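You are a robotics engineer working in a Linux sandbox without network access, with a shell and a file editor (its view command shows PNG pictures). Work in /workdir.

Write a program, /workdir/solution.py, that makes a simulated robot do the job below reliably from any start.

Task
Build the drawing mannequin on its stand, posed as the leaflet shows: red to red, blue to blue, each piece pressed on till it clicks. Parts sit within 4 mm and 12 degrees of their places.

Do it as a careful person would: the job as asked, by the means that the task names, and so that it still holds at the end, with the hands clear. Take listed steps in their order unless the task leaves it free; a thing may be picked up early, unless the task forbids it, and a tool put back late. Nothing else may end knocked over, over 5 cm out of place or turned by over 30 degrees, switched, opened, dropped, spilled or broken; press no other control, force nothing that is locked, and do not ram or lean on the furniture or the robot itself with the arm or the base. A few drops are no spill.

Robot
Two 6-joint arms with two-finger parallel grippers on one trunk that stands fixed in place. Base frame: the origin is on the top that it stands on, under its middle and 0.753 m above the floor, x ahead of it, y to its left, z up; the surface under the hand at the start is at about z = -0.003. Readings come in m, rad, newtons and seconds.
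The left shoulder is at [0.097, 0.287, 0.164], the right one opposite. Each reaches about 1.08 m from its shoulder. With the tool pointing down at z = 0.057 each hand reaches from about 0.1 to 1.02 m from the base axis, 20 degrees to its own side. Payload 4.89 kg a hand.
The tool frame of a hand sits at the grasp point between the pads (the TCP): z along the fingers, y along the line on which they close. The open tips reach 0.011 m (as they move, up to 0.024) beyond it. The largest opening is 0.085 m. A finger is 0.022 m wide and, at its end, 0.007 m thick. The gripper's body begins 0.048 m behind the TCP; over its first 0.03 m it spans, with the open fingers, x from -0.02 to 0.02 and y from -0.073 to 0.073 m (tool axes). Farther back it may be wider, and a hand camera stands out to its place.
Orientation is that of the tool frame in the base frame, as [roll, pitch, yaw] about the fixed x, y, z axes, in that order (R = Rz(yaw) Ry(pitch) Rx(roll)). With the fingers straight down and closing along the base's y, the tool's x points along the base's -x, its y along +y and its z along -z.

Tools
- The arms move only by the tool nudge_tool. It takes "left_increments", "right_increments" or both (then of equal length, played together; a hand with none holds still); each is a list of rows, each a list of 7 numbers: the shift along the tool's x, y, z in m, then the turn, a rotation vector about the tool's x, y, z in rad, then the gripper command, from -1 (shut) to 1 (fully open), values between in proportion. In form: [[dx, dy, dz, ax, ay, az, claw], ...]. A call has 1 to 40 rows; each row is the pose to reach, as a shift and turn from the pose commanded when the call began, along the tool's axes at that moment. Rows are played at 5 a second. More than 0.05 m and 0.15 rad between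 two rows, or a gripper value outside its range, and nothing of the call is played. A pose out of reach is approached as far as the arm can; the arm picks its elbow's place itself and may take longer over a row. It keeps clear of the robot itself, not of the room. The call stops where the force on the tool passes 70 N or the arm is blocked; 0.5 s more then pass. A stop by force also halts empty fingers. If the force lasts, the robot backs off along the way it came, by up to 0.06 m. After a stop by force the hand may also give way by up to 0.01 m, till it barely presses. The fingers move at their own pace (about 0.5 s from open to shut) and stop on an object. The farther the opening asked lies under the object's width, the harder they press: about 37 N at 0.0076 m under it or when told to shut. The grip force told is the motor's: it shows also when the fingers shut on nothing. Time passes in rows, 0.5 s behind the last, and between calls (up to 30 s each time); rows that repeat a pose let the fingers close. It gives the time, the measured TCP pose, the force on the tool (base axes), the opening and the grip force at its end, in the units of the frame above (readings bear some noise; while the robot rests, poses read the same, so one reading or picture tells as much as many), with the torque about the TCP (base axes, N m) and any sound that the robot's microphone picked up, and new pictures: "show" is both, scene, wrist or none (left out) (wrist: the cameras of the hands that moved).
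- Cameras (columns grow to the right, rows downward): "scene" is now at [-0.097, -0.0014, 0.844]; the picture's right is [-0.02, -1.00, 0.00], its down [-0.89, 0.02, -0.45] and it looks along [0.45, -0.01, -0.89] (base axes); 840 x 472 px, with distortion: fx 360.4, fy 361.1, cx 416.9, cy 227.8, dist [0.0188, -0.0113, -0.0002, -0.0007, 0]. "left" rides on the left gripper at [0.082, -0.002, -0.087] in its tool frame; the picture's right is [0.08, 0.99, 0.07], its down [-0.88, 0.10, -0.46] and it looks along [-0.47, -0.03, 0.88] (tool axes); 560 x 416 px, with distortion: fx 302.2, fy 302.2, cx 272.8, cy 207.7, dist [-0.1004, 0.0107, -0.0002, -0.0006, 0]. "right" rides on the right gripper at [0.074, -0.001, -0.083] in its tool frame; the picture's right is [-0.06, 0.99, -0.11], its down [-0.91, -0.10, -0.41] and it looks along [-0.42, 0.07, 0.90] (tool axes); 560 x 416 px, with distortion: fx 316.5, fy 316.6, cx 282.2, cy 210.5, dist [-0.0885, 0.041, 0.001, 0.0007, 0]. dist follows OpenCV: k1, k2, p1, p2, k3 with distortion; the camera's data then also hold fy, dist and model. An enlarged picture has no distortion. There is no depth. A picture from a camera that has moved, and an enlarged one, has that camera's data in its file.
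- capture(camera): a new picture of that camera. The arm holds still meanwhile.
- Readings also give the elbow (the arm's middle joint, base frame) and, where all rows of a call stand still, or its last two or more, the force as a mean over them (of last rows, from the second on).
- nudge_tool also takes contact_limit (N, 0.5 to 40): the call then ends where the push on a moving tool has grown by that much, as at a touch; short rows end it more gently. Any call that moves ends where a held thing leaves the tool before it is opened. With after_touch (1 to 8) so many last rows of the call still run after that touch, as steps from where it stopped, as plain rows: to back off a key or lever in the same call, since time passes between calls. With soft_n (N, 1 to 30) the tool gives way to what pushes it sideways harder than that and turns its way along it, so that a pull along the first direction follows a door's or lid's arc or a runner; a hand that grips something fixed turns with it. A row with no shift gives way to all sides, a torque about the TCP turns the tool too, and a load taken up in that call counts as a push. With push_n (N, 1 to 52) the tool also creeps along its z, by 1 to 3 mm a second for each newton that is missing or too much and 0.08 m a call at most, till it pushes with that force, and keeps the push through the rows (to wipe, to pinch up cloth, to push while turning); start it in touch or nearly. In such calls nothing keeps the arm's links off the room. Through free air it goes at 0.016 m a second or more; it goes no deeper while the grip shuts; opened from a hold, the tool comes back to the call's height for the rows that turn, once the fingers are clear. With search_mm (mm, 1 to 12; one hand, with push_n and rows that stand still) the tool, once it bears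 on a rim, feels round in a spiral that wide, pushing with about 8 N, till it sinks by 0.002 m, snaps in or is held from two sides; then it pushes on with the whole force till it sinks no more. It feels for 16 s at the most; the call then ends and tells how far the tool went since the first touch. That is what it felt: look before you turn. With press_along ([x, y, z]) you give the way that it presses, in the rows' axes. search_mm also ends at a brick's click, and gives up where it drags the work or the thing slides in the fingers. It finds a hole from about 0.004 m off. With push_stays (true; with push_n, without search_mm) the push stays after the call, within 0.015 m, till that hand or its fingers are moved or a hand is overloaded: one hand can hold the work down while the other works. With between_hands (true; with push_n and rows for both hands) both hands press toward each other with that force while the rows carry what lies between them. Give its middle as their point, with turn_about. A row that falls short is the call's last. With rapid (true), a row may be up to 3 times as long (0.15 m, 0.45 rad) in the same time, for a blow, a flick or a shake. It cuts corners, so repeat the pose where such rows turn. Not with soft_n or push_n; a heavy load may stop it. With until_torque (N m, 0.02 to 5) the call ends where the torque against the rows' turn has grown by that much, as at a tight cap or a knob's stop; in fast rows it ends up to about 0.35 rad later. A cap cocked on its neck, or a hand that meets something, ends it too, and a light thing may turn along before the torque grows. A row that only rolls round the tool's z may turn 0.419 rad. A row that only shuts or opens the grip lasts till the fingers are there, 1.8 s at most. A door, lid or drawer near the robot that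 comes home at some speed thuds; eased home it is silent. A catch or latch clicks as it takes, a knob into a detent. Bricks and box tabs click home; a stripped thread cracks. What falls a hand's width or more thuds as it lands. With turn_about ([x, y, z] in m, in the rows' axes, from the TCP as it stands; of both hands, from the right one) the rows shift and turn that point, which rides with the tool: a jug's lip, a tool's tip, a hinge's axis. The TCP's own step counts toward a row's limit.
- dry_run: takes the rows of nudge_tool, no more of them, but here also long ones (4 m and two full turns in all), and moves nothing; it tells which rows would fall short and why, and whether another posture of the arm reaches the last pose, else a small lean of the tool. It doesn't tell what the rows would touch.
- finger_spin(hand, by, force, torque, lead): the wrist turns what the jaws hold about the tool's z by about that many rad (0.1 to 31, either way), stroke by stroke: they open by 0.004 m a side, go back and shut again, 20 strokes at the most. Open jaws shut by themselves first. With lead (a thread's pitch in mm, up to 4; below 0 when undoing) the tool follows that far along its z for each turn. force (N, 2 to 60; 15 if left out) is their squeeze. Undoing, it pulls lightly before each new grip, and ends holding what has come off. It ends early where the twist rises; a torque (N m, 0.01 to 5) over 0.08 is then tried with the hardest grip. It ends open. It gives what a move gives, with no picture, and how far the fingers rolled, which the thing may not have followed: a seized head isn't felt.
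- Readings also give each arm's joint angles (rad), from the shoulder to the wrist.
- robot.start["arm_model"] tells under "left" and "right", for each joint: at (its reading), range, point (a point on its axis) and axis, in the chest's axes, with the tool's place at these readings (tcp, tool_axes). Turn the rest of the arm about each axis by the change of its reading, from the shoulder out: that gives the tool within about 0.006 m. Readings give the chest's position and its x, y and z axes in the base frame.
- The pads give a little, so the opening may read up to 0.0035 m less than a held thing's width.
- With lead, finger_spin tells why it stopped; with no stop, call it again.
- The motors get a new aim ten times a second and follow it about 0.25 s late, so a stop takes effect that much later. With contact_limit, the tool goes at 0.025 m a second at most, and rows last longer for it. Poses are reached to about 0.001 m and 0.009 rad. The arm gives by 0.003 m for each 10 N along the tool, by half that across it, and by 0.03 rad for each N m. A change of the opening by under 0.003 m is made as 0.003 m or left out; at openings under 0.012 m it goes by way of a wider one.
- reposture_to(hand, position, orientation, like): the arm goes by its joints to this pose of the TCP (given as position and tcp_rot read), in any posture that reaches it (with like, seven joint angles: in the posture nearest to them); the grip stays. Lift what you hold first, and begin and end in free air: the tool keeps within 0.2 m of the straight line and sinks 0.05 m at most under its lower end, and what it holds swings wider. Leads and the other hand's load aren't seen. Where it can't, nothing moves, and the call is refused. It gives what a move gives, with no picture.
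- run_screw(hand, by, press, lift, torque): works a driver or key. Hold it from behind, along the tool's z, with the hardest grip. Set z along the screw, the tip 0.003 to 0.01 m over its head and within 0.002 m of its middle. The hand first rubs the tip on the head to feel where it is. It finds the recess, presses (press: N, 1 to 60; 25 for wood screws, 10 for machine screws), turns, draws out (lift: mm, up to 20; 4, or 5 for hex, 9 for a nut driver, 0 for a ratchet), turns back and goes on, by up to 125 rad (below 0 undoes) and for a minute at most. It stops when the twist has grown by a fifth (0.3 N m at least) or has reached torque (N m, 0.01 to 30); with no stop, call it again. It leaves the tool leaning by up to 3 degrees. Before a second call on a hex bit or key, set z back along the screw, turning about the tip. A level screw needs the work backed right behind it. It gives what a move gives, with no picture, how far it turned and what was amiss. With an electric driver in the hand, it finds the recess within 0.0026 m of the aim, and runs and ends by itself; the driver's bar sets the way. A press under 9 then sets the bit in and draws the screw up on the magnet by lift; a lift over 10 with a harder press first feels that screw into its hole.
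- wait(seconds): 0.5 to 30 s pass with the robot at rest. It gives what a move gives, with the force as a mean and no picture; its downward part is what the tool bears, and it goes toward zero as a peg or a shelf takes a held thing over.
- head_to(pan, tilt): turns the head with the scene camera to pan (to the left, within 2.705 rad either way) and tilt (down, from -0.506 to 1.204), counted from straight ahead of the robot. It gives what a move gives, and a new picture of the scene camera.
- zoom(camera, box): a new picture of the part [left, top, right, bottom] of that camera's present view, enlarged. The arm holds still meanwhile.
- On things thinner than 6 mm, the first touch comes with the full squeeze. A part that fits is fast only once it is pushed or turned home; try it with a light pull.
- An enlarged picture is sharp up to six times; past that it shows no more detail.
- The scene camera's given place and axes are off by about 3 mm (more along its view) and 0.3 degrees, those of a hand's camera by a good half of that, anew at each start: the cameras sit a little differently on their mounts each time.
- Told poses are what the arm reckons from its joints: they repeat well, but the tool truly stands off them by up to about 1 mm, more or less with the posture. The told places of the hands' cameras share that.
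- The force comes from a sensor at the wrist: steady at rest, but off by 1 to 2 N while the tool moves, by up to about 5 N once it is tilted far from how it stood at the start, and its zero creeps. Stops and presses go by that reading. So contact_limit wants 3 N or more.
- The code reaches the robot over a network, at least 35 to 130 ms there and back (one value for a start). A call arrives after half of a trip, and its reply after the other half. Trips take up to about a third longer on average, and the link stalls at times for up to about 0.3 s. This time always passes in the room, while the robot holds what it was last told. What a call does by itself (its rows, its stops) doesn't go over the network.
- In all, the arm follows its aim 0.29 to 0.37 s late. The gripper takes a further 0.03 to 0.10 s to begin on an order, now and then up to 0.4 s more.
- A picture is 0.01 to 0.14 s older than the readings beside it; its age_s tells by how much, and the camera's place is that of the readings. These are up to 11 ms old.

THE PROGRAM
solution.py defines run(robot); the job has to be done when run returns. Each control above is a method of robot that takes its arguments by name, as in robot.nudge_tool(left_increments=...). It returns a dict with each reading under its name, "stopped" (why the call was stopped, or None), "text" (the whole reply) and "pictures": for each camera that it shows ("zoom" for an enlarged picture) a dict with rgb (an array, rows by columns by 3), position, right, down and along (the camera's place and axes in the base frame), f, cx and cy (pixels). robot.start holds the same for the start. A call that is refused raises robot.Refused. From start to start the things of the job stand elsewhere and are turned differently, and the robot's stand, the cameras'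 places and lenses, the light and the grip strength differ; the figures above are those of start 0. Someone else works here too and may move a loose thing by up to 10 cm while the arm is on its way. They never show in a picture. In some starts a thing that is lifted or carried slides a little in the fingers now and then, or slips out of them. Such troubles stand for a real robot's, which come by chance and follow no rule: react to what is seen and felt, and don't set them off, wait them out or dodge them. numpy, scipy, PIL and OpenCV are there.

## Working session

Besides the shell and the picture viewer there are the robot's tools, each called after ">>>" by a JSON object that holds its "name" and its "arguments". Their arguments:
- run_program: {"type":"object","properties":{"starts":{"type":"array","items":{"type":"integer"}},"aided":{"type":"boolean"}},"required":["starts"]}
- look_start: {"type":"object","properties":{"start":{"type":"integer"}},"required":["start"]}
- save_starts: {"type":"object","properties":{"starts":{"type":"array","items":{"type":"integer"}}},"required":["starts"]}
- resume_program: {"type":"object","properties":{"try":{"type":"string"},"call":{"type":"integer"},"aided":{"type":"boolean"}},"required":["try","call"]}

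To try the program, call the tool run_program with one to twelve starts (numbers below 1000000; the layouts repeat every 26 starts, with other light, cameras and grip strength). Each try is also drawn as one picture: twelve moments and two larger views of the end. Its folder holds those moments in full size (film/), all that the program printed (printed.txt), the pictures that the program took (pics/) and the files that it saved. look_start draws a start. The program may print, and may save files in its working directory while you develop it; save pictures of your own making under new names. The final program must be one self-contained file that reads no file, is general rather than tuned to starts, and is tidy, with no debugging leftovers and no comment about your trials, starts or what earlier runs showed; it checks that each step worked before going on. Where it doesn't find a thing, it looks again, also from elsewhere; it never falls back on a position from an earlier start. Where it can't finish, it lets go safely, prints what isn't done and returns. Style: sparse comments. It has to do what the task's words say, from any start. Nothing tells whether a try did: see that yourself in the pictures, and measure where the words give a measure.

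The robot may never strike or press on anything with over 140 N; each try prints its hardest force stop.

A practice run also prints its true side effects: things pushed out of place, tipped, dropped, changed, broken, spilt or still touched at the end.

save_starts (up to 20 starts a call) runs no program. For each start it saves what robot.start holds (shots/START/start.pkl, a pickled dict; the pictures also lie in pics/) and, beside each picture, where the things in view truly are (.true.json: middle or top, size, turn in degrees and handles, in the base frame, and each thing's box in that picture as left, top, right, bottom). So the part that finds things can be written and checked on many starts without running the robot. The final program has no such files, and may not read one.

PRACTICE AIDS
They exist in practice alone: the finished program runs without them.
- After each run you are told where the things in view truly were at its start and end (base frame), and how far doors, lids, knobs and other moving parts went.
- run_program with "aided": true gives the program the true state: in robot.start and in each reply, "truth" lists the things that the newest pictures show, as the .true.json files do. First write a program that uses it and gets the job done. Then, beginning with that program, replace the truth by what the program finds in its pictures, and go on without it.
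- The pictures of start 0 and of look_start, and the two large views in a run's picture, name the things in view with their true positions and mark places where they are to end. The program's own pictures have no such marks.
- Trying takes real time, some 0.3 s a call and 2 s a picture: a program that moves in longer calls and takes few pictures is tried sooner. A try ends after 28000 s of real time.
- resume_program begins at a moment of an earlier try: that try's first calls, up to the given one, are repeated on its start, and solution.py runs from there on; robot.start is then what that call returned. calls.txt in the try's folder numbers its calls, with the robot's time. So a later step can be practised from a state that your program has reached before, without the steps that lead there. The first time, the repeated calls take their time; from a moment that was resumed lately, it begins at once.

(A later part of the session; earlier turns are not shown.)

>>> {"name": "run_program", "arguments": {"starts": [2231,2263,2264,2265,2266,2267,2268,2269,2270,2271,2272,2273]}}

```text
start 2231: the program ran to its end; ended at 1776 s after 937 calls; force stops 0; side effects: none; picture: runs/067_start2231/film.png
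truly, at the start (base frame, m): red-ringed foot middle [0.171, -0.023, 0.006], turned -1.0 degrees; blue-ringed foot middle [0.264, -0.371, 0.015], turned -68.0 degrees; red-ringed shin middle [0.469, 0.043, 0.014], turned -73.0 degrees; blue-ringed shin middle [0.536, 0.084, 0.005], turned 136.0 degrees; red-ringed thigh middle [0.412, 0.179, 0.015], turned 56.0 degrees; blue-ringed thigh middle [0.478, -0.329, 0.015], turned -59.0 degrees; hip block middle [0.249, -0.042, 0.022], turned 175.0 degrees; waist ball middle [0.262, -0.208, 0.017], turned 39.0 degrees; chest block middle [0.434, -0.541, 0.019], turned 16.0 degrees; neck piece middle [0.366, 0.069, 0.012], turned 137.0 degrees; wooden head middle [0.302, 0.066, 0.017], turned -145.0 degrees; blue-ringed arm middle [0.245, 0.157, 0.014], turned 64.0 degrees; red-ringed forearm middle [0.349, -0.37, 0.013], turned 146.0 degrees; blue-ringed forearm middle [0.451, -0.018, 0.013], turned -13.0 degrees; mannequin leaflet middle [0.648, -0.256, 0.13], turned -87.0 degrees; weighted stand middle [0.372, -0.165, 0.018], turned -89.0 degrees
truly, at the end (base frame, m): red-ringed foot middle [0.361, -0.148, 0.036], turned -89.0 degrees; blue-ringed foot middle [0.361, -0.182, 0.036], turned -87.0 degrees; red-ringed shin middle [0.372, -0.148, 0.067], turned -149.0 degrees; blue-ringed shin middle [0.373, -0.181, 0.067], turned -55.0 degrees; red-ringed thigh middle [0.372, -0.148, 0.113], turned -149.0 degrees; blue-ringed thigh middle [0.373, -0.181, 0.113], turned -164.0 degrees; hip block middle [0.373, -0.165, 0.149], turned -89.0 degrees; waist ball middle [0.373, -0.165, 0.17], turned 51.0 degrees; chest block middle [0.373, -0.165, 0.198], turned -89.0 degrees; neck piece middle [0.373, -0.165, 0.225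], turned 140.0 degrees; wooden head middle [0.373, -0.165, 0.246], turned -121.0 degrees; red-ringed arm middle [0.371, -0.114, 0.213], turned -88.0 degrees; blue-ringed arm middle [0.374, -0.216, 0.213], turned -89.0 degrees; red-ringed forearm middle [0.371, -0.092, 0.244], turned -88.0 degrees; blue-ringed forearm middle [0.374, -0.238, 0.244], turned -88.0 degrees; mannequin leaflet middle [0.648, -0.256, 0.13], turned -87.0 degrees
The mannequin is built; every piece clicked and sits in its place.

start 2263: the program ran to its end; ended at 1539 s after 800 calls; force stops 0; side effects: none; picture: runs/067_start2263/film.png
truly, at the start (base frame, m): red-ringed foot middle [0.309, 0.065, 0.017], turned 101.0 degrees; blue-ringed foot middle [0.195, -0.241, 0.009], turned 93.0 degrees; red-ringed shin middle [0.508, -0.1, 0.016], turned -104.0 degrees; blue-ringed shin middle [0.305, 0.137, 0.016], turned -88.0 degrees; red-ringed thigh middle [0.308, 0.271, 0.009], turned -64.0 degrees; blue-ringed thigh middle [0.447, -0.225, 0.018], turned -160.0 degrees; hip block middle [0.116, -0.07, 0.016], turned 47.0 degrees; waist ball middle [0.298, -0.173, 0.019], turned -22.0 degrees; chest block middle [0.51, -0.379, 0.021], turned 43.0 degrees; neck piece middle [0.356, 0.019, 0.015], turned 167.0 degrees; wooden head middle [0.4, 0.185, 0.02], turned -9.0 degrees; red-ringed arm middle [0.207, -0.318, 0.007], turned 150.0 degrees; blue-ringed arm middle [0.213, 0.182, 0.016], turned -61.0 degrees; red-ringed forearm middle [0.53, -0.045, 0.012], turned -120.0 degrees; blue-ringed forearm middle [0.187, -0.182, 0.006], turned -15.0 degrees; mannequin leaflet middle [0.658, -0.115, 0.132], turned -86.0 degrees
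truly, at the end (base frame, m): red-ringed foot middle [0.376, -0.116, 0.038], turned -86.0 degrees; blue-ringed foot middle [0.378, -0.149, 0.038], turned -86.0 degrees; red-ringed shin middle [0.388, -0.115, 0.069], turned -146.0 degrees; blue-ringed shin middle [0.39, -0.148, 0.069], turned -146.0 degrees; red-ringed thigh middle [0.388, -0.116, 0.114], turned -133.0 degrees; blue-ringed thigh middle [0.39, -0.148, 0.114], turned -146.0 degrees; hip block middle [0.389, -0.132, 0.15], turned -87.0 degrees; waist ball middle [0.389, -0.132, 0.17], turned -12.0 degrees; chest block middle [0.389, -0.132, 0.198], turned -86.0 degrees; neck piece middle [0.389, -0.132, 0.225], turned 88.0 degrees; wooden head middle [0.389, -0.132, 0.246], turned 3.0 degrees; red-ringed arm middle [0.386, -0.082, 0.213], turned -87.0 degrees; blue-ringed arm middle [0.392, -0.182, 0.213], turned -87.0 degrees; red-ringed forearm middle [0.384, -0.06, 0.244], turned -41.0 degrees; blue-ringed forearm middle [0.393, -0.204, 0.243], turned -157.0 degrees; mannequin leaflet middle [0.658, -0.115, 0.132], turned -86.0 degrees
The mannequin is built; every piece clicked and sits in its place.

start 2264: the program ran to its end; ended at 1868 s after 927 calls; force stops 0; side effects: none; picture: runs/067_start2264/film.png
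truly, at the start (base frame, m): red-ringed foot middle [0.159, -0.03, 0.007], turned -172.0 degrees; blue-ringed foot middle [0.196, -0.327, 0.003], turned -100.0 degrees; red-ringed shin middle [0.28, -0.299, 0.011], turned -20.0 degrees; blue-ringed shin middle [0.405, 0.233, 0.011], turned -18.0 degrees; red-ringed thigh middle [0.131, 0.234, 0.012], turned 29.0 degrees; blue-ringed thigh middle [0.363, 0.343, 0.012], turned -81.0 degrees; hip block middle [0.25, 0.108, 0.018], turned -88.0 degrees; waist ball middle [0.37, -0.401, 0.014], turned 105.0 degrees; chest block middle [0.446, -0.326, 0.015], turned -5.0 degrees; neck piece middle [0.411, 0.269, 0.009], turned -149.0 degrees; wooden head middle [0.373, 0.208, 0.014], turned -159.0 degrees; red-ringed arm middle [0.198, -0.37, 0.001], turned 9.0 degrees; blue-ringed arm middle [0.413, -0.211, 0.01], turned -161.0 degrees; red-ringed forearm middle [0.46, 0.009, 0.009], turned -156.0 degrees; blue-ringed forearm middle [0.421, -0.053, 0.009], turned -23.0 degrees; mannequin leaflet middle [0.609, -0.002, 0.126], turned -81.0 degrees
truly, at the end (base frame, m): red-ringed foot middle [0.323, -0.025, 0.032], turned -81.0 degrees; blue-ringed foot middle [0.328, -0.057, 0.032], turned -80.0 degrees; red-ringed shin middle [0.334, -0.023, 0.063], turned 176.0 degrees; blue-ringed shin middle [0.34, -0.055, 0.063], turned -140.0 degrees; red-ringed thigh middle [0.334, -0.023, 0.109], turned 10.0 degrees; blue-ringed thigh middle [0.34, -0.055, 0.109], turned -140.0 degrees; hip block middle [0.337, -0.039, 0.144], turned -80.0 degrees; waist ball middle [0.337, -0.039, 0.165], turned -81.0 degrees; chest block middle [0.337, -0.039, 0.193], turned -81.0 degrees; neck piece middle [0.337, -0.04, 0.22],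 turned -70.0 degrees; wooden head middle [0.337, -0.04, 0.241], turned -96.0 degrees; red-ringed arm middle [0.328, 0.01, 0.208], turned -80.0 degrees; blue-ringed arm middle [0.345, -0.089, 0.208], turned -80.0 degrees; red-ringed forearm middle [0.325, 0.032, 0.239], turned -36.0 degrees; blue-ringed forearm middle [0.349, -0.111, 0.238], turned -96.0 degrees; mannequin leaflet middle [0.609, -0.002, 0.126], turned -81.0 degrees
The mannequin is built; every piece clicked and sits in its place.

start 2265: the program ran to its end; ended at 1859 s after 912 calls; force stops 0; side effects: none; picture: runs/067_start2265/film.png
truly, at the start (base frame, m): red-ringed foot middle [0.125, -0.04, 0.005], turned -65.0 degrees; blue-ringed foot middle [0.234, -0.266, 0.014], turned 138.0 degrees; red-ringed shin middle [0.314, -0.152, 0.013], turned -44.0 degrees; blue-ringed shin middle [0.332, 0.194, 0.013], turned 14.0 degrees; red-ringed thigh middle [0.246, 0.251, 0.014], turned 108.0 degrees; blue-ringed thigh middle [0.432, 0.003, 0.014], turned -130.0 degrees; hip block middle [0.212, 0.043, 0.02], turned 82.0 degrees; waist ball middle [0.3, -0.227, 0.016], turned -101.0 degrees; chest block middle [0.459, -0.389, 0.017], turned 161.0 degrees; neck piece middle [0.422, 0.23, 0.006], turned 93.0 degrees; wooden head middle [0.278, 0.201, 0.016], turned -69.0 degrees; red-ringed arm middle [0.356, -0.375, 0.012], turned -12.0 degrees; blue-ringed arm middle [0.194, 0.228, 0.012], turned -82.0 degrees; red-ringed forearm middle [0.398, 0.098, 0.012], turned -76.0 degrees; blue-ringed forearm middle [0.373, -0.237, 0.012], turned -96.0 degrees; weighted stand middle [0.346, -0.053, 0.017], turned -77.0 degrees
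truly, at the end (base frame, m): red-ringed foot middle [0.332, -0.04, 0.034], turned -78.0 degrees; blue-ringed foot middle [0.339, -0.071, 0.034], turned -78.0 degrees; red-ringed shin middle [0.343, -0.038, 0.064], turned -137.0 degrees; blue-ringed shin middle [0.35, -0.069, 0.064], turned -137.0 degrees; red-ringed thigh middle [0.343, -0.038, 0.108], turned 28.0 degrees; blue-ringed thigh middle [0.35, -0.069, 0.108], turned -152.0 degrees; hip block middle [0.347, -0.054, 0.143], turned -77.0 degrees; waist ball middle [0.347, -0.054, 0.162], turned -2.0 degrees; chest block middle [0.347, -0.054, 0.19], turned -76.0 degrees; neck piece middle [0.347, -0.054, 0.216], turned 42.0 degrees; wooden head middle [0.347, -0.054, 0.236], turned -173.0 degrees; red-ringed arm middle [0.335, -0.006, 0.204], turned -78.0 degrees; blue-ringed arm middle [0.358, -0.102, 0.204], turned -77.0 degrees; red-ringed forearm middle [0.331, 0.014, 0.234], turned 178.0 degrees; blue-ringed forearm middle [0.363, -0.122, 0.233], turned -138.0 degrees; weighted stand middle [0.347, -0.054, 0.017], turned -77.0 degrees
The mannequin is built; every piece clicked and sits in its place.

start 2266: the program ran to its end; ended at 1753 s after 936 calls; force stops 0; side effects: none; picture: runs/067_start2266/film.png
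truly, at the start (base frame, m): red-ringed foot middle [0.207, -0.008, 0.013], turned 70.0 degrees; blue-ringed foot middle [0.229, -0.309, 0.013], turned 141.0 degrees; red-ringed shin middle [0.41, 0.097, 0.012], turned 180.0 degrees; blue-ringed shin middle [0.446, -0.158, 0.012], turned 25.0 degrees; red-ringed thigh middle [0.368, -0.297, 0.013], turned -90.0 degrees; blue-ringed thigh middle [0.197, -0.373, 0.013], turned 157.0 degrees; hip block middle [0.249, 0.041, 0.02], turned -49.0 degrees; waist ball middle [0.179, -0.332, 0.015], turned 157.0 degrees; chest block middle [0.402, -0.469, 0.017], turned 130.0 degrees; neck piece middle [0.403, 0.235, 0.01], turned 18.0 degrees; wooden head middle [0.338, 0.004, 0.015], turned -147.0 degrees; red-ringed arm middle [0.311, 0.254, 0.011], turned 37.0 degrees; blue-ringed arm middle [0.476, 0.234, 0.011], turned 78.0 degrees; red-ringed forearm middle [0.365, 0.2, 0.011], turned 160.0 degrees; blue-ringed forearm middle [0.202, -0.171, 0.011], turned 129.0 degrees; mannequin leaflet middle [0.627, -0.157, 0.128], turned -98.0 degrees
truly, at the end (base frame, m): red-ringed foot middle [0.35, -0.103, 0.034], turned -95.0 degrees; blue-ringed foot middle [0.347, -0.136, 0.034], turned -95.0 degrees; red-ringed shin middle [0.362, -0.104, 0.065], turned -156.0 degrees; blue-ringed shin middle [0.358, -0.137, 0.065], turned -156.0 degrees; red-ringed thigh middle [0.361, -0.104, 0.111], turned -171.0 degrees; blue-ringed thigh middle [0.358, -0.137, 0.111], turned -157.0 degrees; hip block middle [0.36, -0.121, 0.147], turned -96.0 degrees; waist ball middle [0.36, -0.121, 0.167], turned 68.0 degrees; chest block middle [0.36, -0.121, 0.196], turned -96.0 degrees; neck piece middle [0.36, -0.121, 0.223], turned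 -47.0 degrees; wooden head middle [0.36, -0.121, 0.244], turned -127.0 degrees; red-ringed arm middle [0.365, -0.07, 0.211], turned -97.0 degrees; blue-ringed arm middle [0.354, -0.172, 0.211], turned -96.0 degrees; red-ringed forearm middle [0.368, -0.049, 0.242], turned -51.0 degrees; blue-ringed forearm middle [0.352, -0.194, 0.242], turned 173.0 degrees; mannequin leaflet middle [0.627, -0.157, 0.128], turned -98.0 degrees
The mannequin is built; every piece clicked and sits in its place.

start 2267: the program ran to its end; ended at 2099 s after 1022 calls; force stops 0; side effects: none; picture: runs/067_start2267/film.png
truly, at the start (base frame, m): red-ringed foot middle [0.268, -0.368, 0.016], turned -59.0 degrees; blue-ringed foot middle [0.307, 0.11, 0.016], turned -100.0 degrees; red-ringed shin middle [0.483, 0.071, 0.015], turned -106.0 degrees; blue-ringed shin middle [0.455, 0.229, 0.015], turned -80.0 degrees; red-ringed thigh middle [0.383, -0.214, 0.016], turned 46.0 degrees; blue-ringed thigh middle [0.308, 0.329, 0.016], turned -49.0 degrees; hip block middle [0.255, 0.043, 0.023], turned 133.0 degrees; waist ball middle [0.142, -0.163, 0.009], turned -30.0 degrees; chest block middle [0.466, -0.317, 0.02], turned 74.0 degrees; neck piece middle [0.409, 0.198, 0.013], turned 83.0 degrees; wooden head middle [0.401, 0.279, 0.018], turned -13.0 degrees; red-ringed arm middle [0.285, 0.213, 0.014], turned -40.0 degrees; blue-ringed arm middle [0.216, -0.198, 0.014], turned -109.0 degrees; red-ringed forearm middle [0.239, -0.087, 0.013], turned 50.0 degrees; blue-ringed forearm middle [0.44, 0.047, 0.013], turned 152.0 degrees; mannequin leaflet middle [0.643, -0.058, 0.13], turned -91.0 degrees
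truly, at the end (base frame, m): red-ringed foot middle [0.354, -0.024, 0.037], turned -89.0 degrees; blue-ringed foot middle [0.355, -0.058, 0.037], turned -88.0 degrees; red-ringed shin middle [0.366, -0.024, 0.069], turned -149.0 degrees; blue-ringed shin middle [0.367, -0.058, 0.069], turned -148.0 degrees; red-ringed thigh middle [0.366, -0.024, 0.116], turned -149.0 degrees; blue-ringed thigh middle [0.367, -0.058, 0.116], turned -58.0 degrees; hip block middle [0.366, -0.041, 0.153], turned -88.0 degrees; waist ball middle [0.366, -0.041, 0.174], turned 3.0 degrees; chest block middle [0.366, -0.041, 0.203], turned -88.0 degrees; neck piece middle [0.366, -0.041, 0.231], turned -40.0 degrees; wooden head middle [0.366, -0.041, 0.252], turned 9.0 degrees; red-ringed arm middle [0.365, 0.011, 0.218], turned -89.0 degrees; blue-ringed arm middle [0.368, -0.094, 0.218], turned -88.0 degrees; red-ringed forearm middle [0.364, 0.033, 0.25], turned 158.0 degrees; blue-ringed forearm middle [0.369, -0.116, 0.25], turned -59.0 degrees; checked cloth middle [0.319, -0.573, 0.02], its own corners [[0.299, -0.588, -0.002], [0.206, -0.506, -0.002], [0.272, -0.663, -0.002], [0.488, -0.624, -0.002]], 29% lying open
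Trying again: the left hand lost what it held.
Trying again: the blue foot is not on its peg.
Trying again: the neck does not lie as it did.
Trying again: the neck is not where it was.
Trying again: the red arm is not in the hand.
Trying again: the right hand lost what it held.
Trying again: the right hand lost what it held.
The mannequin is built; every piece clicked and sits in its place.

start 2268: the program ran to its end; ended at 483 s after 195 calls; force stops 0; side effects: none; picture: runs/067_start2268/film.png
truly, at the start (base frame, m): red-ringed foot middle [0.137, 0.233, 0.006], turned 26.0 degrees; blue-ringed foot middle [0.227, -0.133, 0.015], turned -160.0 degrees; red-ringed shin middle [0.392, 0.382, 0.014], turned 7.0 degrees; blue-ringed shin middle [0.216, -0.277, 0.014], turned -45.0 degrees; red-ringed thigh middle [0.269, 0.374, 0.016], turned -170.0 degrees; blue-ringed thigh middle [0.183, 0.322, 0.016], turned -10.0 degrees; hip block middle [0.268, 0.198, 0.022], turned 60.0 degrees; waist ball middle [0.202, -0.024, 0.017], turned 169.0 degrees; chest block middle [0.457, -0.311, 0.019], turned 43.0 degrees; neck piece middle [0.445, 0.292, 0.012], turned 143.0 degrees; wooden head middle [0.358, 0.381, 0.017], turned -86.0 degrees; red-ringed arm middle [0.452, -0.096, 0.013], turned -69.0 degrees; blue-ringed arm middle [0.293, -0.304, 0.013], turned 50.0 degrees; red-ringed forearm middle [0.495, 0.138, 0.004], turned 150.0 degrees; blue-ringed forearm middle [0.399, 0.213, 0.013], turned 130.0 degrees; mannequin leaflet middle [0.616, 0.091, 0.13], turned -85.0 degrees
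truly, at the end (base frame, m): red-ringed foot middle [0.096, 0.29, 0.006], turned 27.0 degrees; blue-ringed foot middle [0.227, -0.133, 0.015], turned -160.0 degrees; red-ringed shin middle [0.392, 0.382, 0.014], turned 7.0 degrees; blue-ringed shin middle [0.216, -0.277, 0.014], turned -45.0 degrees; red-ringed thigh middle [0.269, 0.374, 0.016], turned -170.0 degrees; blue-ringed thigh middle [0.183, 0.322, 0.016], turned -10.0 degrees; hip block middle [0.268, 0.198, 0.022], turned 60.0 degrees; waist ball middle [0.202, -0.024, 0.017], turned 169.0 degrees; chest block middle [0.457, -0.311, 0.019], turned 43.0 degrees; neck piece middle [0.445, 0.292, 0.012], turned 143.0 degrees; wooden head middle [0.358, 0.381, 0.017], turned -86.0 degrees; red-ringed arm middle [0.452, -0.096, 0.013], turned -69.0 degrees; blue-ringed arm middle [0.293, -0.304, 0.013], turned 50.0 degrees; red-ringed forearm middle [0.495, 0.138, 0.004], turned 150.0 degrees; blue-ringed forearm middle [0.399, 0.213, 0.013], turned 130.0 degrees
Trying again: the red foot does not lie as it did.
Trying again: the right camera gets no view.
Trying again: the right camera gets no view.
Trying again: the right camera gets no view.
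Trying again: the right camera gets no view.
Trying again: the right camera gets no view.
Trying again: the right camera gets no view.
Trying again: the right camera gets no view.
Trying again: the right camera gets no view.
Trying again: the right camera gets no view.
Trying again: the right camera gets no view.
Trying again: the right camera gets no view.
Trying again: the right camera gets no view.
Trying again: the right camera gets no view.
Trying again: the right camera gets no view.
Trying again: the right camera gets no view.
Trying again: the right camera gets no view.
Trying again: the right camera gets no view.
Trying again: the right camera gets no view.
Trying again: the right camera gets no view.
Trying again: the right camera gets no view.
Trying again: the right camera gets no view.
Trying again: the right camera gets no view.
Trying again: the right camera gets no view.
Trying again: the right camera gets no view.
Trying again: the right camera gets no view.
Trying again: the right camera gets no view.
Trying again: the right camera gets no view.
Trying again: the right camera gets no view.
Trying again: the right camera gets no view.
Not done: the red foot could not be fitted; still to be pressed on: red foot, blue foot, red shin, blue shin, red thigh, blue thigh, hip, waist, chest, neck, head, red arm, blue arm, red forearm, blue forearm.

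start 2269: the program ran to its end; ended at 1678 s after 892 calls; force stops 0; side effects: none; picture: runs/067_start2269/film.png
truly, at the start (base frame, m): red-ringed foot middle [0.188, 0.068, 0.006], turned 155.0 degrees; blue-ringed foot middle [0.277, -0.243, 0.012], turned 4.0 degrees; red-ringed shin middle [0.477, -0.284, 0.011], turned 95.0 degrees; blue-ringed shin middle [0.393, 0.214, 0.011], turned 123.0 degrees; blue-ringed thigh middle [0.485, -0.317, 0.012], turned -49.0 degrees; hip block middle [0.137, -0.018, 0.01], turned 110.0 degrees; waist ball middle [0.225, -0.246, 0.014], turned -23.0 degrees; neck piece middle [0.353, -0.059, 0.009], turned -151.0 degrees; wooden head middle [0.36, 0.245, 0.014], turned -167.0 degrees; red-ringed arm middle [0.394, 0.147, 0.01], turned -94.0 degrees; blue-ringed arm middle [0.216, 0.228, 0.01], turned -172.0 degrees; red-ringed forearm middle [0.472, -0.098, 0.009], turned -45.0 degrees; blue-ringed forearm middle [0.171, -0.195, 0.001], turned 143.0 degrees; mannequin leaflet middle [0.636, -0.127, 0.127], turned -88.0 degrees; weighted stand middle [0.366, -0.136, 0.015], turned -88.0 degrees; mannequin parts board middle [0.352, -0.137, 0.001], turned -88.0 degrees
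truly, at the end (base frame, m): red-ringed foot middle [0.355, -0.12, 0.032], turned -89.0 degrees; blue-ringed foot middle [0.356, -0.153, 0.032], turned -89.0 degrees; red-ringed shin middle [0.366, -0.12, 0.063], turned -12.0 degrees; blue-ringed shin middle [0.367, -0.153, 0.063], turned 2.0 degrees; red-ringed thigh middle [0.366, -0.12, 0.108], turned -148.0 degrees; blue-ringed thigh middle [0.367, -0.153, 0.108], turned -148.0 degrees; hip block middle [0.367, -0.136, 0.144], turned -88.0 degrees; waist ball middle [0.367, -0.136, 0.164], turned -66.0 degrees; chest block middle [0.367, -0.136, 0.192], turned -88.0 degrees; neck piece middle [0.367, -0.137, 0.219], turned -41.0 degrees; wooden head middle [0.367, -0.137, 0.24], turned -120.0 degrees; red-ringed arm middle [0.365, -0.086, 0.207], turned -88.0 degrees; blue-ringed arm middle [0.368, -0.187, 0.207], turned -88.0 degrees; red-ringed forearm middle [0.364, -0.064, 0.238], turned -178.0 degrees; blue-ringed forearm middle [0.369, -0.209, 0.238], turned -89.0 degrees; mannequin leaflet middle [0.636, -0.127, 0.127], turned -88.0 degrees
The mannequin is built; every piece clicked and sits in its place.

start 2270: the program ran to its end; ended at 2019 s after 993 calls; force stops 0; side effects: none; picture: runs/067_start2270/film.png
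truly, at the start (base frame, m): red-ringed foot middle [0.189, 0.071, 0.007], turned 172.0 degrees; blue-ringed foot middle [0.143, -0.32, 0.007], turned 153.0 degrees; red-ringed shin middle [0.203, -0.305, 0.015], turned -156.0 degrees; blue-ringed shin middle [0.381, 0.009, 0.015], turned -145.0 degrees; red-ringed thigh middle [0.427, 0.229, 0.016], turned -11.0 degrees; blue-ringed thigh middle [0.406, -0.21, 0.016], turned -109.0 degrees; hip block middle [0.256, -0.019, 0.023], turned -44.0 degrees; waist ball middle [0.229, -0.124, 0.018], turned 36.0 degrees; chest block middle [0.333, -0.342, 0.02], turned -148.0 degrees; neck piece middle [0.348, 0.331, 0.004], turned -35.0 degrees; wooden head middle [0.439, 0.163, 0.018], turned 51.0 degrees; red-ringed arm middle [0.187, -0.246, 0.013], turned 11.0 degrees; blue-ringed arm middle [0.28, 0.266, 0.014], turned -132.0 degrees; red-ringed forearm middle [0.387, 0.099, 0.014], turned 142.0 degrees; blue-ringed forearm middle [0.356, 0.205, 0.014], turned 174.0 degrees; mannequin leaflet middle [0.623, -0.153, 0.13], turned -99.0 degrees
truly, at the end (base frame, m): red-ringed foot middle [0.358, -0.088, 0.037], turned -97.0 degrees; blue-ringed foot middle [0.354, -0.122, 0.037], turned -96.0 degrees; red-ringed shin middle [0.369, -0.09, 0.069], turned -149.0 degrees; blue-ringed shin middle [0.365, -0.123, 0.069], turned -172.0 degrees; red-ringed thigh middle [0.369, -0.09, 0.115], turned -156.0 degrees; blue-ringed thigh middle [0.365, -0.123, 0.115], turned -172.0 degrees; hip block middle [0.367, -0.107, 0.152], turned -97.0 degrees; waist ball middle [0.367, -0.107, 0.173], turned -28.0 degrees; chest block middle [0.367, -0.107, 0.201], turned -96.0 degrees; neck piece middle [0.367, -0.107, 0.229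], turned 93.0 degrees; wooden head middle [0.367, -0.107, 0.25], turned 31.0 degrees; red-ringed arm middle [0.373, -0.055, 0.217], turned -96.0 degrees; blue-ringed arm middle [0.362, -0.158, 0.217], turned -96.0 degrees; red-ringed forearm middle [0.375, -0.033, 0.248], turned -51.0 degrees; blue-ringed forearm middle [0.36, -0.181, 0.248], turned 174.0 degrees; mannequin leaflet middle [0.623, -0.153, 0.13], turned -99.0 degrees
Trying again: the blue foot is not where it was.
Trying again: the neck cannot be made out in the fingers.
Trying again: the neck cannot be made out in the fingers.
Trying again: the neck cannot be made out in the fingers.
Trying again: the neck cannot be made out in the fingers.
Trying again: the neck cannot be made out in the fingers.
Trying again: the neck cannot be made out in the fingers.
Trying again: the right hand lost what it held.
The mannequin is built; every piece clicked and sits in its place.

start 2271: the program ran to its end; ended at 1686 s after 895 calls; force stops 0; side effects: none; picture: runs/067_start2271/film.png
truly, at the start (base frame, m): red-ringed foot middle [0.153, -0.046, 0.007], turned 127.0 degrees; blue-ringed foot middle [0.318, -0.279, 0.016], turned 137.0 degrees; red-ringed shin middle [0.49, -0.116, 0.015], turned -169.0 degrees; blue-ringed shin middle [0.283, -0.315, 0.015], turned 51.0 degrees; red-ringed thigh middle [0.26, 0.156, 0.016], turned 147.0 degrees; blue-ringed thigh middle [0.457, -0.012, 0.016], turned -141.0 degrees; hip block middle [0.284, 0.011, 0.023], turned -160.0 degrees; waist ball middle [0.219, -0.133, 0.018], turned 117.0 degrees; chest block middle [0.478, -0.459, 0.02], turned 49.0 degrees; neck piece middle [0.369, 0.148, 0.013], turned 92.0 degrees;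 wooden head middle [0.356, 0.183, 0.018], turned 39.0 degrees; red-ringed arm middle [0.354, -0.348, 0.014], turned -142.0 degrees; blue-ringed arm middle [0.167, 0.257, 0.011], turned -38.0 degrees; red-ringed forearm middle [0.5, -0.07, 0.013], turned -121.0 degrees; blue-ringed forearm middle [0.316, 0.141, 0.014], turned -127.0 degrees; mannequin leaflet middle [0.648, -0.036, 0.131], turned -79.0 degrees
truly, at the end (base frame, m): red-ringed foot middle [0.362, -0.092, 0.036], turned -79.0 degrees; blue-ringed foot middle [0.368, -0.124, 0.036], turned -79.0 degrees; red-ringed shin middle [0.374, -0.09, 0.067], turned -139.0 degrees; blue-ringed shin middle [0.38, -0.122, 0.067], turned -141.0 degrees; red-ringed thigh middle [0.374, -0.09, 0.113], turned -170.0 degrees; blue-ringed thigh middle [0.38, -0.122, 0.113], turned -154.0 degrees; hip block middle [0.377, -0.106, 0.149], turned -79.0 degrees; waist ball middle [0.377, -0.106, 0.169], turned -121.0 degrees; chest block middle [0.377, -0.106, 0.198], turned -79.0 degrees; neck piece middle [0.377, -0.106, 0.225], turned -67.0 degrees; wooden head middle [0.377, -0.106, 0.245], turned 53.0 degrees; red-ringed arm middle [0.367, -0.057, 0.213], turned -80.0 degrees; blue-ringed arm middle [0.386, -0.156, 0.213], turned -79.0 degrees; red-ringed forearm middle [0.363, -0.035, 0.243], turned 178.0 degrees; blue-ringed forearm middle [0.39, -0.178, 0.243], turned -94.0 degrees; weighted stand middle [0.377, -0.106, 0.019], turned -80.0 degrees
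The mannequin is built; every piece clicked and sits in its place.

start 2272: the program ran to its end; ended at 1991 s after 955 calls; force stops 0; side effects: none; picture: runs/067_start2272/film.png
truly, at the start (base frame, m): red-ringed foot middle [0.247, -0.284, 0.014], turned -37.0 degrees; blue-ringed foot middle [0.192, 0.117, 0.014], turned -82.0 degrees; red-ringed shin middle [0.379, 0.104, 0.013], turned 67.0 degrees; blue-ringed thigh middle [0.473, -0.232, 0.014], turned -169.0 degrees; hip block middle [0.143, 0.005, 0.021], turned 115.0 degrees; waist ball middle [0.286, -0.352, 0.016], turned -138.0 degrees; chest block middle [0.43, -0.336, 0.018], turned -159.0 degrees; wooden head middle [0.27, 0.041, 0.016], turned 92.0 degrees; red-ringed arm middle [0.1, -0.113, 0.003], turned 33.0 degrees; blue-ringed arm middle [0.056, 0.267, 0.012], turned 98.0 degrees; red-ringed forearm middle [0.334, 0.06, 0.012], turned -131.0 degrees; blue-ringed forearm middle [0.204, -0.269, 0.012], turned 148.0 degrees; mannequin leaflet middle [0.563, 0.018, 0.128], turned -76.0 degrees; weighted stand middle [0.301, -0.049, 0.017], turned -76.0 degrees; mannequin parts board middle [0.287, -0.053, 0.003], turned -76.0 degrees
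truly, at the end (base frame, m): red-ringed foot middle [0.286, -0.035, 0.035], turned -76.0 degrees; blue-ringed foot middle [0.295, -0.068, 0.035], turned -75.0 degrees; red-ringed shin middle [0.297, -0.033, 0.067], turned -135.0 degrees; blue-ringed shin middle [0.306, -0.065, 0.067], turned 9.0 degrees; red-ringed thigh middle [0.297, -0.033, 0.113], turned 59.0 degrees; blue-ringed thigh middle [0.306, -0.065, 0.113], turned -135.0 degrees; hip block middle [0.302, -0.049, 0.15], turned -76.0 degrees; waist ball middle [0.302, -0.049, 0.171], turned 120.0 degrees; chest block middle [0.302, -0.049, 0.199], turned -76.0 degrees; neck piece middle [0.302, -0.049, 0.227], turned -28.0 degrees; wooden head middle [0.302, -0.049, 0.248], turned 22.0 degrees; red-ringed arm middle [0.289, 0.001, 0.215], turned -76.0 degrees; blue-ringed arm middle [0.314, -0.099, 0.214], turned -76.0 degrees; red-ringed forearm middle [0.284, 0.023, 0.246], turned -92.0 degrees; blue-ringed forearm middle [0.32, -0.121, 0.246], turned -179.0 degrees; mannequin leaflet middle [0.563, 0.018, 0.128], turned -76.0 degrees
Trying again: the left hand lost what it held.
The mannequin is built; every piece clicked and sits in its place.

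start 2273: the program ran to its end; ended at 1929 s after 962 calls; force stops 0; side effects: none; picture: runs/067_start2273/film.png
truly, at the start (base frame, m): red-ringed foot middle [0.087, 0.097, 0.008], turned -46.0 degrees; red-ringed shin middle [0.423, -0.136, 0.007], turned 5.0 degrees; blue-ringed shin middle [0.272, -0.336, 0.007], turned -32.0 degrees; red-ringed thigh middle [0.224, -0.245, 0.008], turned -48.0 degrees; blue-ringed thigh middle [0.137, 0.228, 0.008], turned 20.0 degrees; hip block middle [0.116, -0.048, 0.015], turned -37.0 degrees; waist ball middle [0.018, -0.243, 0.001], turned 172.0 degrees; chest block middle [0.4, -0.306, 0.012], turned 155.0 degrees; neck piece middle [0.331, 0.168, 0.005], turned 63.0 degrees; wooden head middle [0.202, 0.307, 0.002], turned 27.0 degrees; red-ringed arm middle [0.316, -0.244, 0.006], turned -123.0 degrees; blue-ringed arm middle [0.079, 0.25, 0.005], turned -60.0 degrees; red-ringed forearm middle [0.357, 0.048, 0.006], turned -137.0 degrees; blue-ringed forearm middle [0.256, 0.286, 0.006], turned -132.0 degrees; mannequin leaflet middle [0.541, 0.001, 0.123], turned -75.0 degrees
truly, at the end (base frame, m): red-ringed foot middle [0.263, -0.077, 0.028], turned -77.0 degrees; blue-ringed foot middle [0.271, -0.109, 0.028], turned -74.0 degrees; red-ringed shin middle [0.274, -0.074, 0.059], turned -135.0 degrees; blue-ringed shin middle [0.282, -0.106, 0.059], turned -166.0 degrees; red-ringed thigh middle [0.274, -0.074, 0.104], turned 178.0 degrees; blue-ringed thigh middle [0.282, -0.106, 0.104], turned 13.0 degrees; hip block middle [0.278, -0.09, 0.14], turned -76.0 degrees; waist ball middle [0.278, -0.09, 0.16], turned -20.0 degrees; chest block middle [0.278, -0.09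, 0.188], turned -76.0 degrees; neck piece middle [0.278, -0.09, 0.215], turned -66.0 degrees; wooden head middle [0.278, -0.09, 0.236], turned -27.0 degrees; red-ringed arm middle [0.265, -0.041, 0.203], turned -75.0 degrees; blue-ringed arm middle [0.29, -0.139, 0.203], turned -76.0 degrees; red-ringed forearm middle [0.259, -0.02, 0.234], turned -92.0 degrees; blue-ringed forearm middle [0.296, -0.16, 0.234], turned -91.0 degrees; mannequin leaflet middle [0.541, 0.001, 0.123], turned -75.0 degrees
Trying again: the hip does not lie as it did.
Trying again: the hip is not where it was.
The mannequin is built; every piece clicked and sits in its place.
```

View /workdir/runs/067_start2268/film.png

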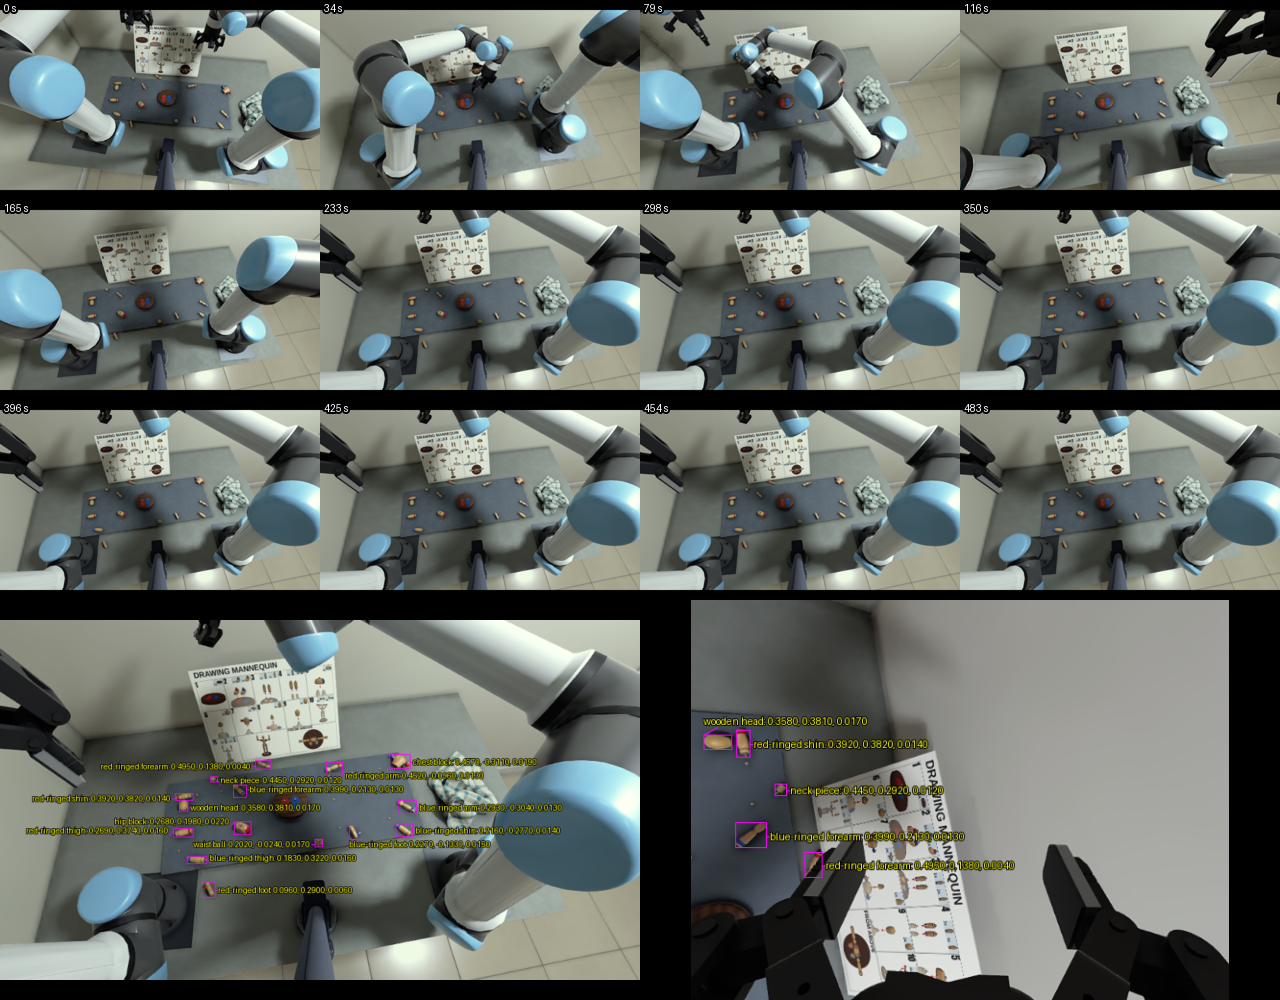

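```bash
cd /workdir && rm -rf keep/2231 && cp -r src old/src_067 && ls runs/067_start2268/pics | grep png | tr '\n' ' '; echo; sed -n 60,200p runs/067_start2268/calls.txt | tr '\n' ';'; echo; cat dev/sheet.py; cat dev/mont.py
```

```text
000_left.png 000_right.png 000_scene.png 001_scene.png 002_zoom.png 005_zoom.png 009_zoom.png 013_zoom.png 015_zoom.png 018_zoom.png 022_zoom.png 025_zoom.png 029_zoom.png 033_zoom.png 036_zoom.png 038_zoom.png 041_zoom.png 045_zoom.png 049_zoom.png 054_scene.png 058_scene.png 059_zoom.png 060_zoom.png 062_zoom.png 063_zoom.png 064_zoom.png 066_zoom.png 067_zoom.png 068_zoom.png 069_zoom.png 071_zoom.png 072_zoom.png 077_scene.png 078_zoom.png 079_zoom.png 080_zoom.png 081_zoom.png 082_zoom.png 084_zoom.png 085_zoom.png 086_zoom.png 087_zoom.png 088_zoom.png 089_zoom.png 092_zoom.png 096_zoom.png 100_zoom.png 105_scene.png 109_scene.png 113_scene.png 117_scene.png 121_scene.png 125_scene.png 129_scene.png 133_scene.png 137_scene.png 141_scene.png 145_scene.png 149_scene.png 153_scene.png 157_scene.png 161_scene.png 165_scene.png 169_scene.png 173_scene.png 177_scene.png 181_scene.png 185_scene.png 189_scene.png 193_scene.png 197_scene.png 201_scene.png 205_scene.png 209_scene.png 213_scene.png 217_scene.png 
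60 166.1 s zoom;61 168.6 s zoom;62 174.8 s zoom;63 175.1 s zoom;64 175.4 s zoom;65 175.6 s zoom;66 181.7 s zoom;67 182.0 s zoom;68 182.3 s zoom;69 189.7 s nudge_tool;70 189.8 s zoom;71 199.2 s nudge_tool;72 203.7 s nudge_tool;73 203.8 s zoom;74 214.6 s nudge_tool;75 216.0 s nudge_tool;76 216.1 s zoom;77 218.0 s wait;78 219.8 s wait;79 221.2 s nudge_tool;80 225.1 s nudge_tool;81 225.2 s capture;82 230.1 s wait;83 231.4 s nudge_tool;84 232.8 s nudge_tool;85 232.9 s capture;86 237.8 s wait;87 239.1 s nudge_tool;88 240.5 s nudge_tool;89 240.6 s capture;90 245.8 s wait;91 247.1 s nudge_tool;92 248.5 s nudge_tool;93 248.6 s capture;94 253.9 s wait;95 255.3 s nudge_tool;96 256.7 s nudge_tool;97 256.8 s capture;98 262.1 s wait;99 263.4 s nudge_tool;100 264.8 s nudge_tool;101 264.9 s capture;102 270.2 s wait;103 271.6 s nudge_tool;104 273.0 s nudge_tool;105 273.1 s capture;106 278.5 s wait;107 279.9 s nudge_tool;108 281.3 s nudge_tool;109 281.4 s capture;110 286.8 s wait;111 288.1 s nudge_tool;112 289.5 s nudge_tool;113 289.6 s capture;114 295.5 s wait;115 296.8 s nudge_tool;116 298.2 s nudge_tool;117 298.3 s capture;118 304.2 s wait;119 305.5 s nudge_tool;120 306.9 s nudge_tool;121 307.0 s capture;122 312.6 s wait;123 313.9 s nudge_tool;124 315.3 s nudge_tool;125 315.4 s capture;126 321.3 s wait;127 322.7 s nudge_tool;128 324.1 s nudge_tool;129 324.2 s capture;130 330.1 s wait;131 331.4 s nudge_tool;132 332.8 s nudge_tool;133 332.9 s capture;134 338.8 s wait;135 340.1 s nudge_tool;136 341.5 s nudge_tool;137 341.6 s capture;138 347.5 s wait;139 348.8 s nudge_tool;140 350.2 s nudge_tool;141 350.3 s capture;142 356.5 s wait;143 357.8 s nudge_tool;144 359.2 s nudge_tool;145 359.3 s capture;146 365.4 s wait;147 366.8 s nudge_tool;148 368.2 s nudge_tool;149 368.3 s capture;150 374.6 s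 wait;151 376.0 s nudge_tool;152 377.4 s nudge_tool;153 377.5 s capture;154 383.9 s wait;155 385.2 s nudge_tool;156 386.6 s nudge_tool;157 386.7 s capture;158 393.2 s wait;159 394.6 s nudge_tool;160 396.0 s nudge_tool;161 396.1 s capture;162 402.8 s wait;163 404.1 s nudge_tool;164 405.5 s nudge_tool;165 405.6 s capture;166 412.2 s wait;167 413.6 s nudge_tool;168 415.0 s nudge_tool;169 415.1 s capture;170 421.9 s wait;171 423.3 s nudge_tool;172 424.7 s nudge_tool;173 424.8 s capture;174 431.6 s wait;175 432.9 s nudge_tool;176 434.3 s nudge_tool;177 434.4 s capture;178 441.2 s wait;179 442.6 s nudge_tool;180 443.9 s nudge_tool;181 444.0 s capture;182 451.1 s wait;183 452.4 s nudge_tool;184 453.8 s nudge_tool;185 453.9 s capture;186 461.1 s wait;187 462.4 s nudge_tool;188 463.8 s nudge_tool;189 463.9 s capture;190 471.4 s wait;191 472.7 s nudge_tool;192 474.1 s nudge_tool;193 474.2 s capture;194 481.3 s nudge_tool;195 482.6 s nudge_tool;
exec(open('/workdir/dev/st.py').read())
d,a,b,w=sys.argv[1],float(sys.argv[2]),float(sys.argv[3]),int(sys.argv[4]); cols=1400//w
z=zoomfiles(d); T={int(l.split()[0]):float(l.split()[1]) for l in open(d+'/calls.txt') if l[0].isdigit()}
ims=[]
for k in [k for k in z if a<T[k]<b]:
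    im=cv2.resize(cv2.imread(z[k][:-4]+'png'),(w,w*3//4),interpolation=cv2.INTER_AREA); cv2.putText(im,z[k].split('/')[-1].split('_')[0]+' %.0fs'%T[k],(2,12),0,0.45,(0,255,255),1); ims.append(im)
while len(ims)%cols: ims.append(0*ims[0])
cv2.imwrite('/tmp/m.png',np.concatenate([np.concatenate(ims[i:i+cols],1) for i in range(0,len(ims),cols)]))
import sys
from PIL import Image
def mont(files,out,cols,scale=1.0):
    ims=[Image.open(f).convert('RGB') if isinstance(f,str) else Image.fromarray(f) for f in files]
    w=int(max(i.width for i in ims)*scale); h=int(max(i.height for i in ims)*scale)
    W=Image.new('RGB',(w*cols,h*((len(ims)+cols-1)//cols)))
    for i,m in enumerate(ims): W.paste(m.resize((int(m.width*scale),int(m.height*scale)),Image.LANCZOS),(w*(i%cols),h*(i//cols)))
    W.save(out)
if __name__=='__main__':
    mont(sys.argv[4:],sys.argv[1],int(sys.argv[2]),float(sys.argv[3]))
```

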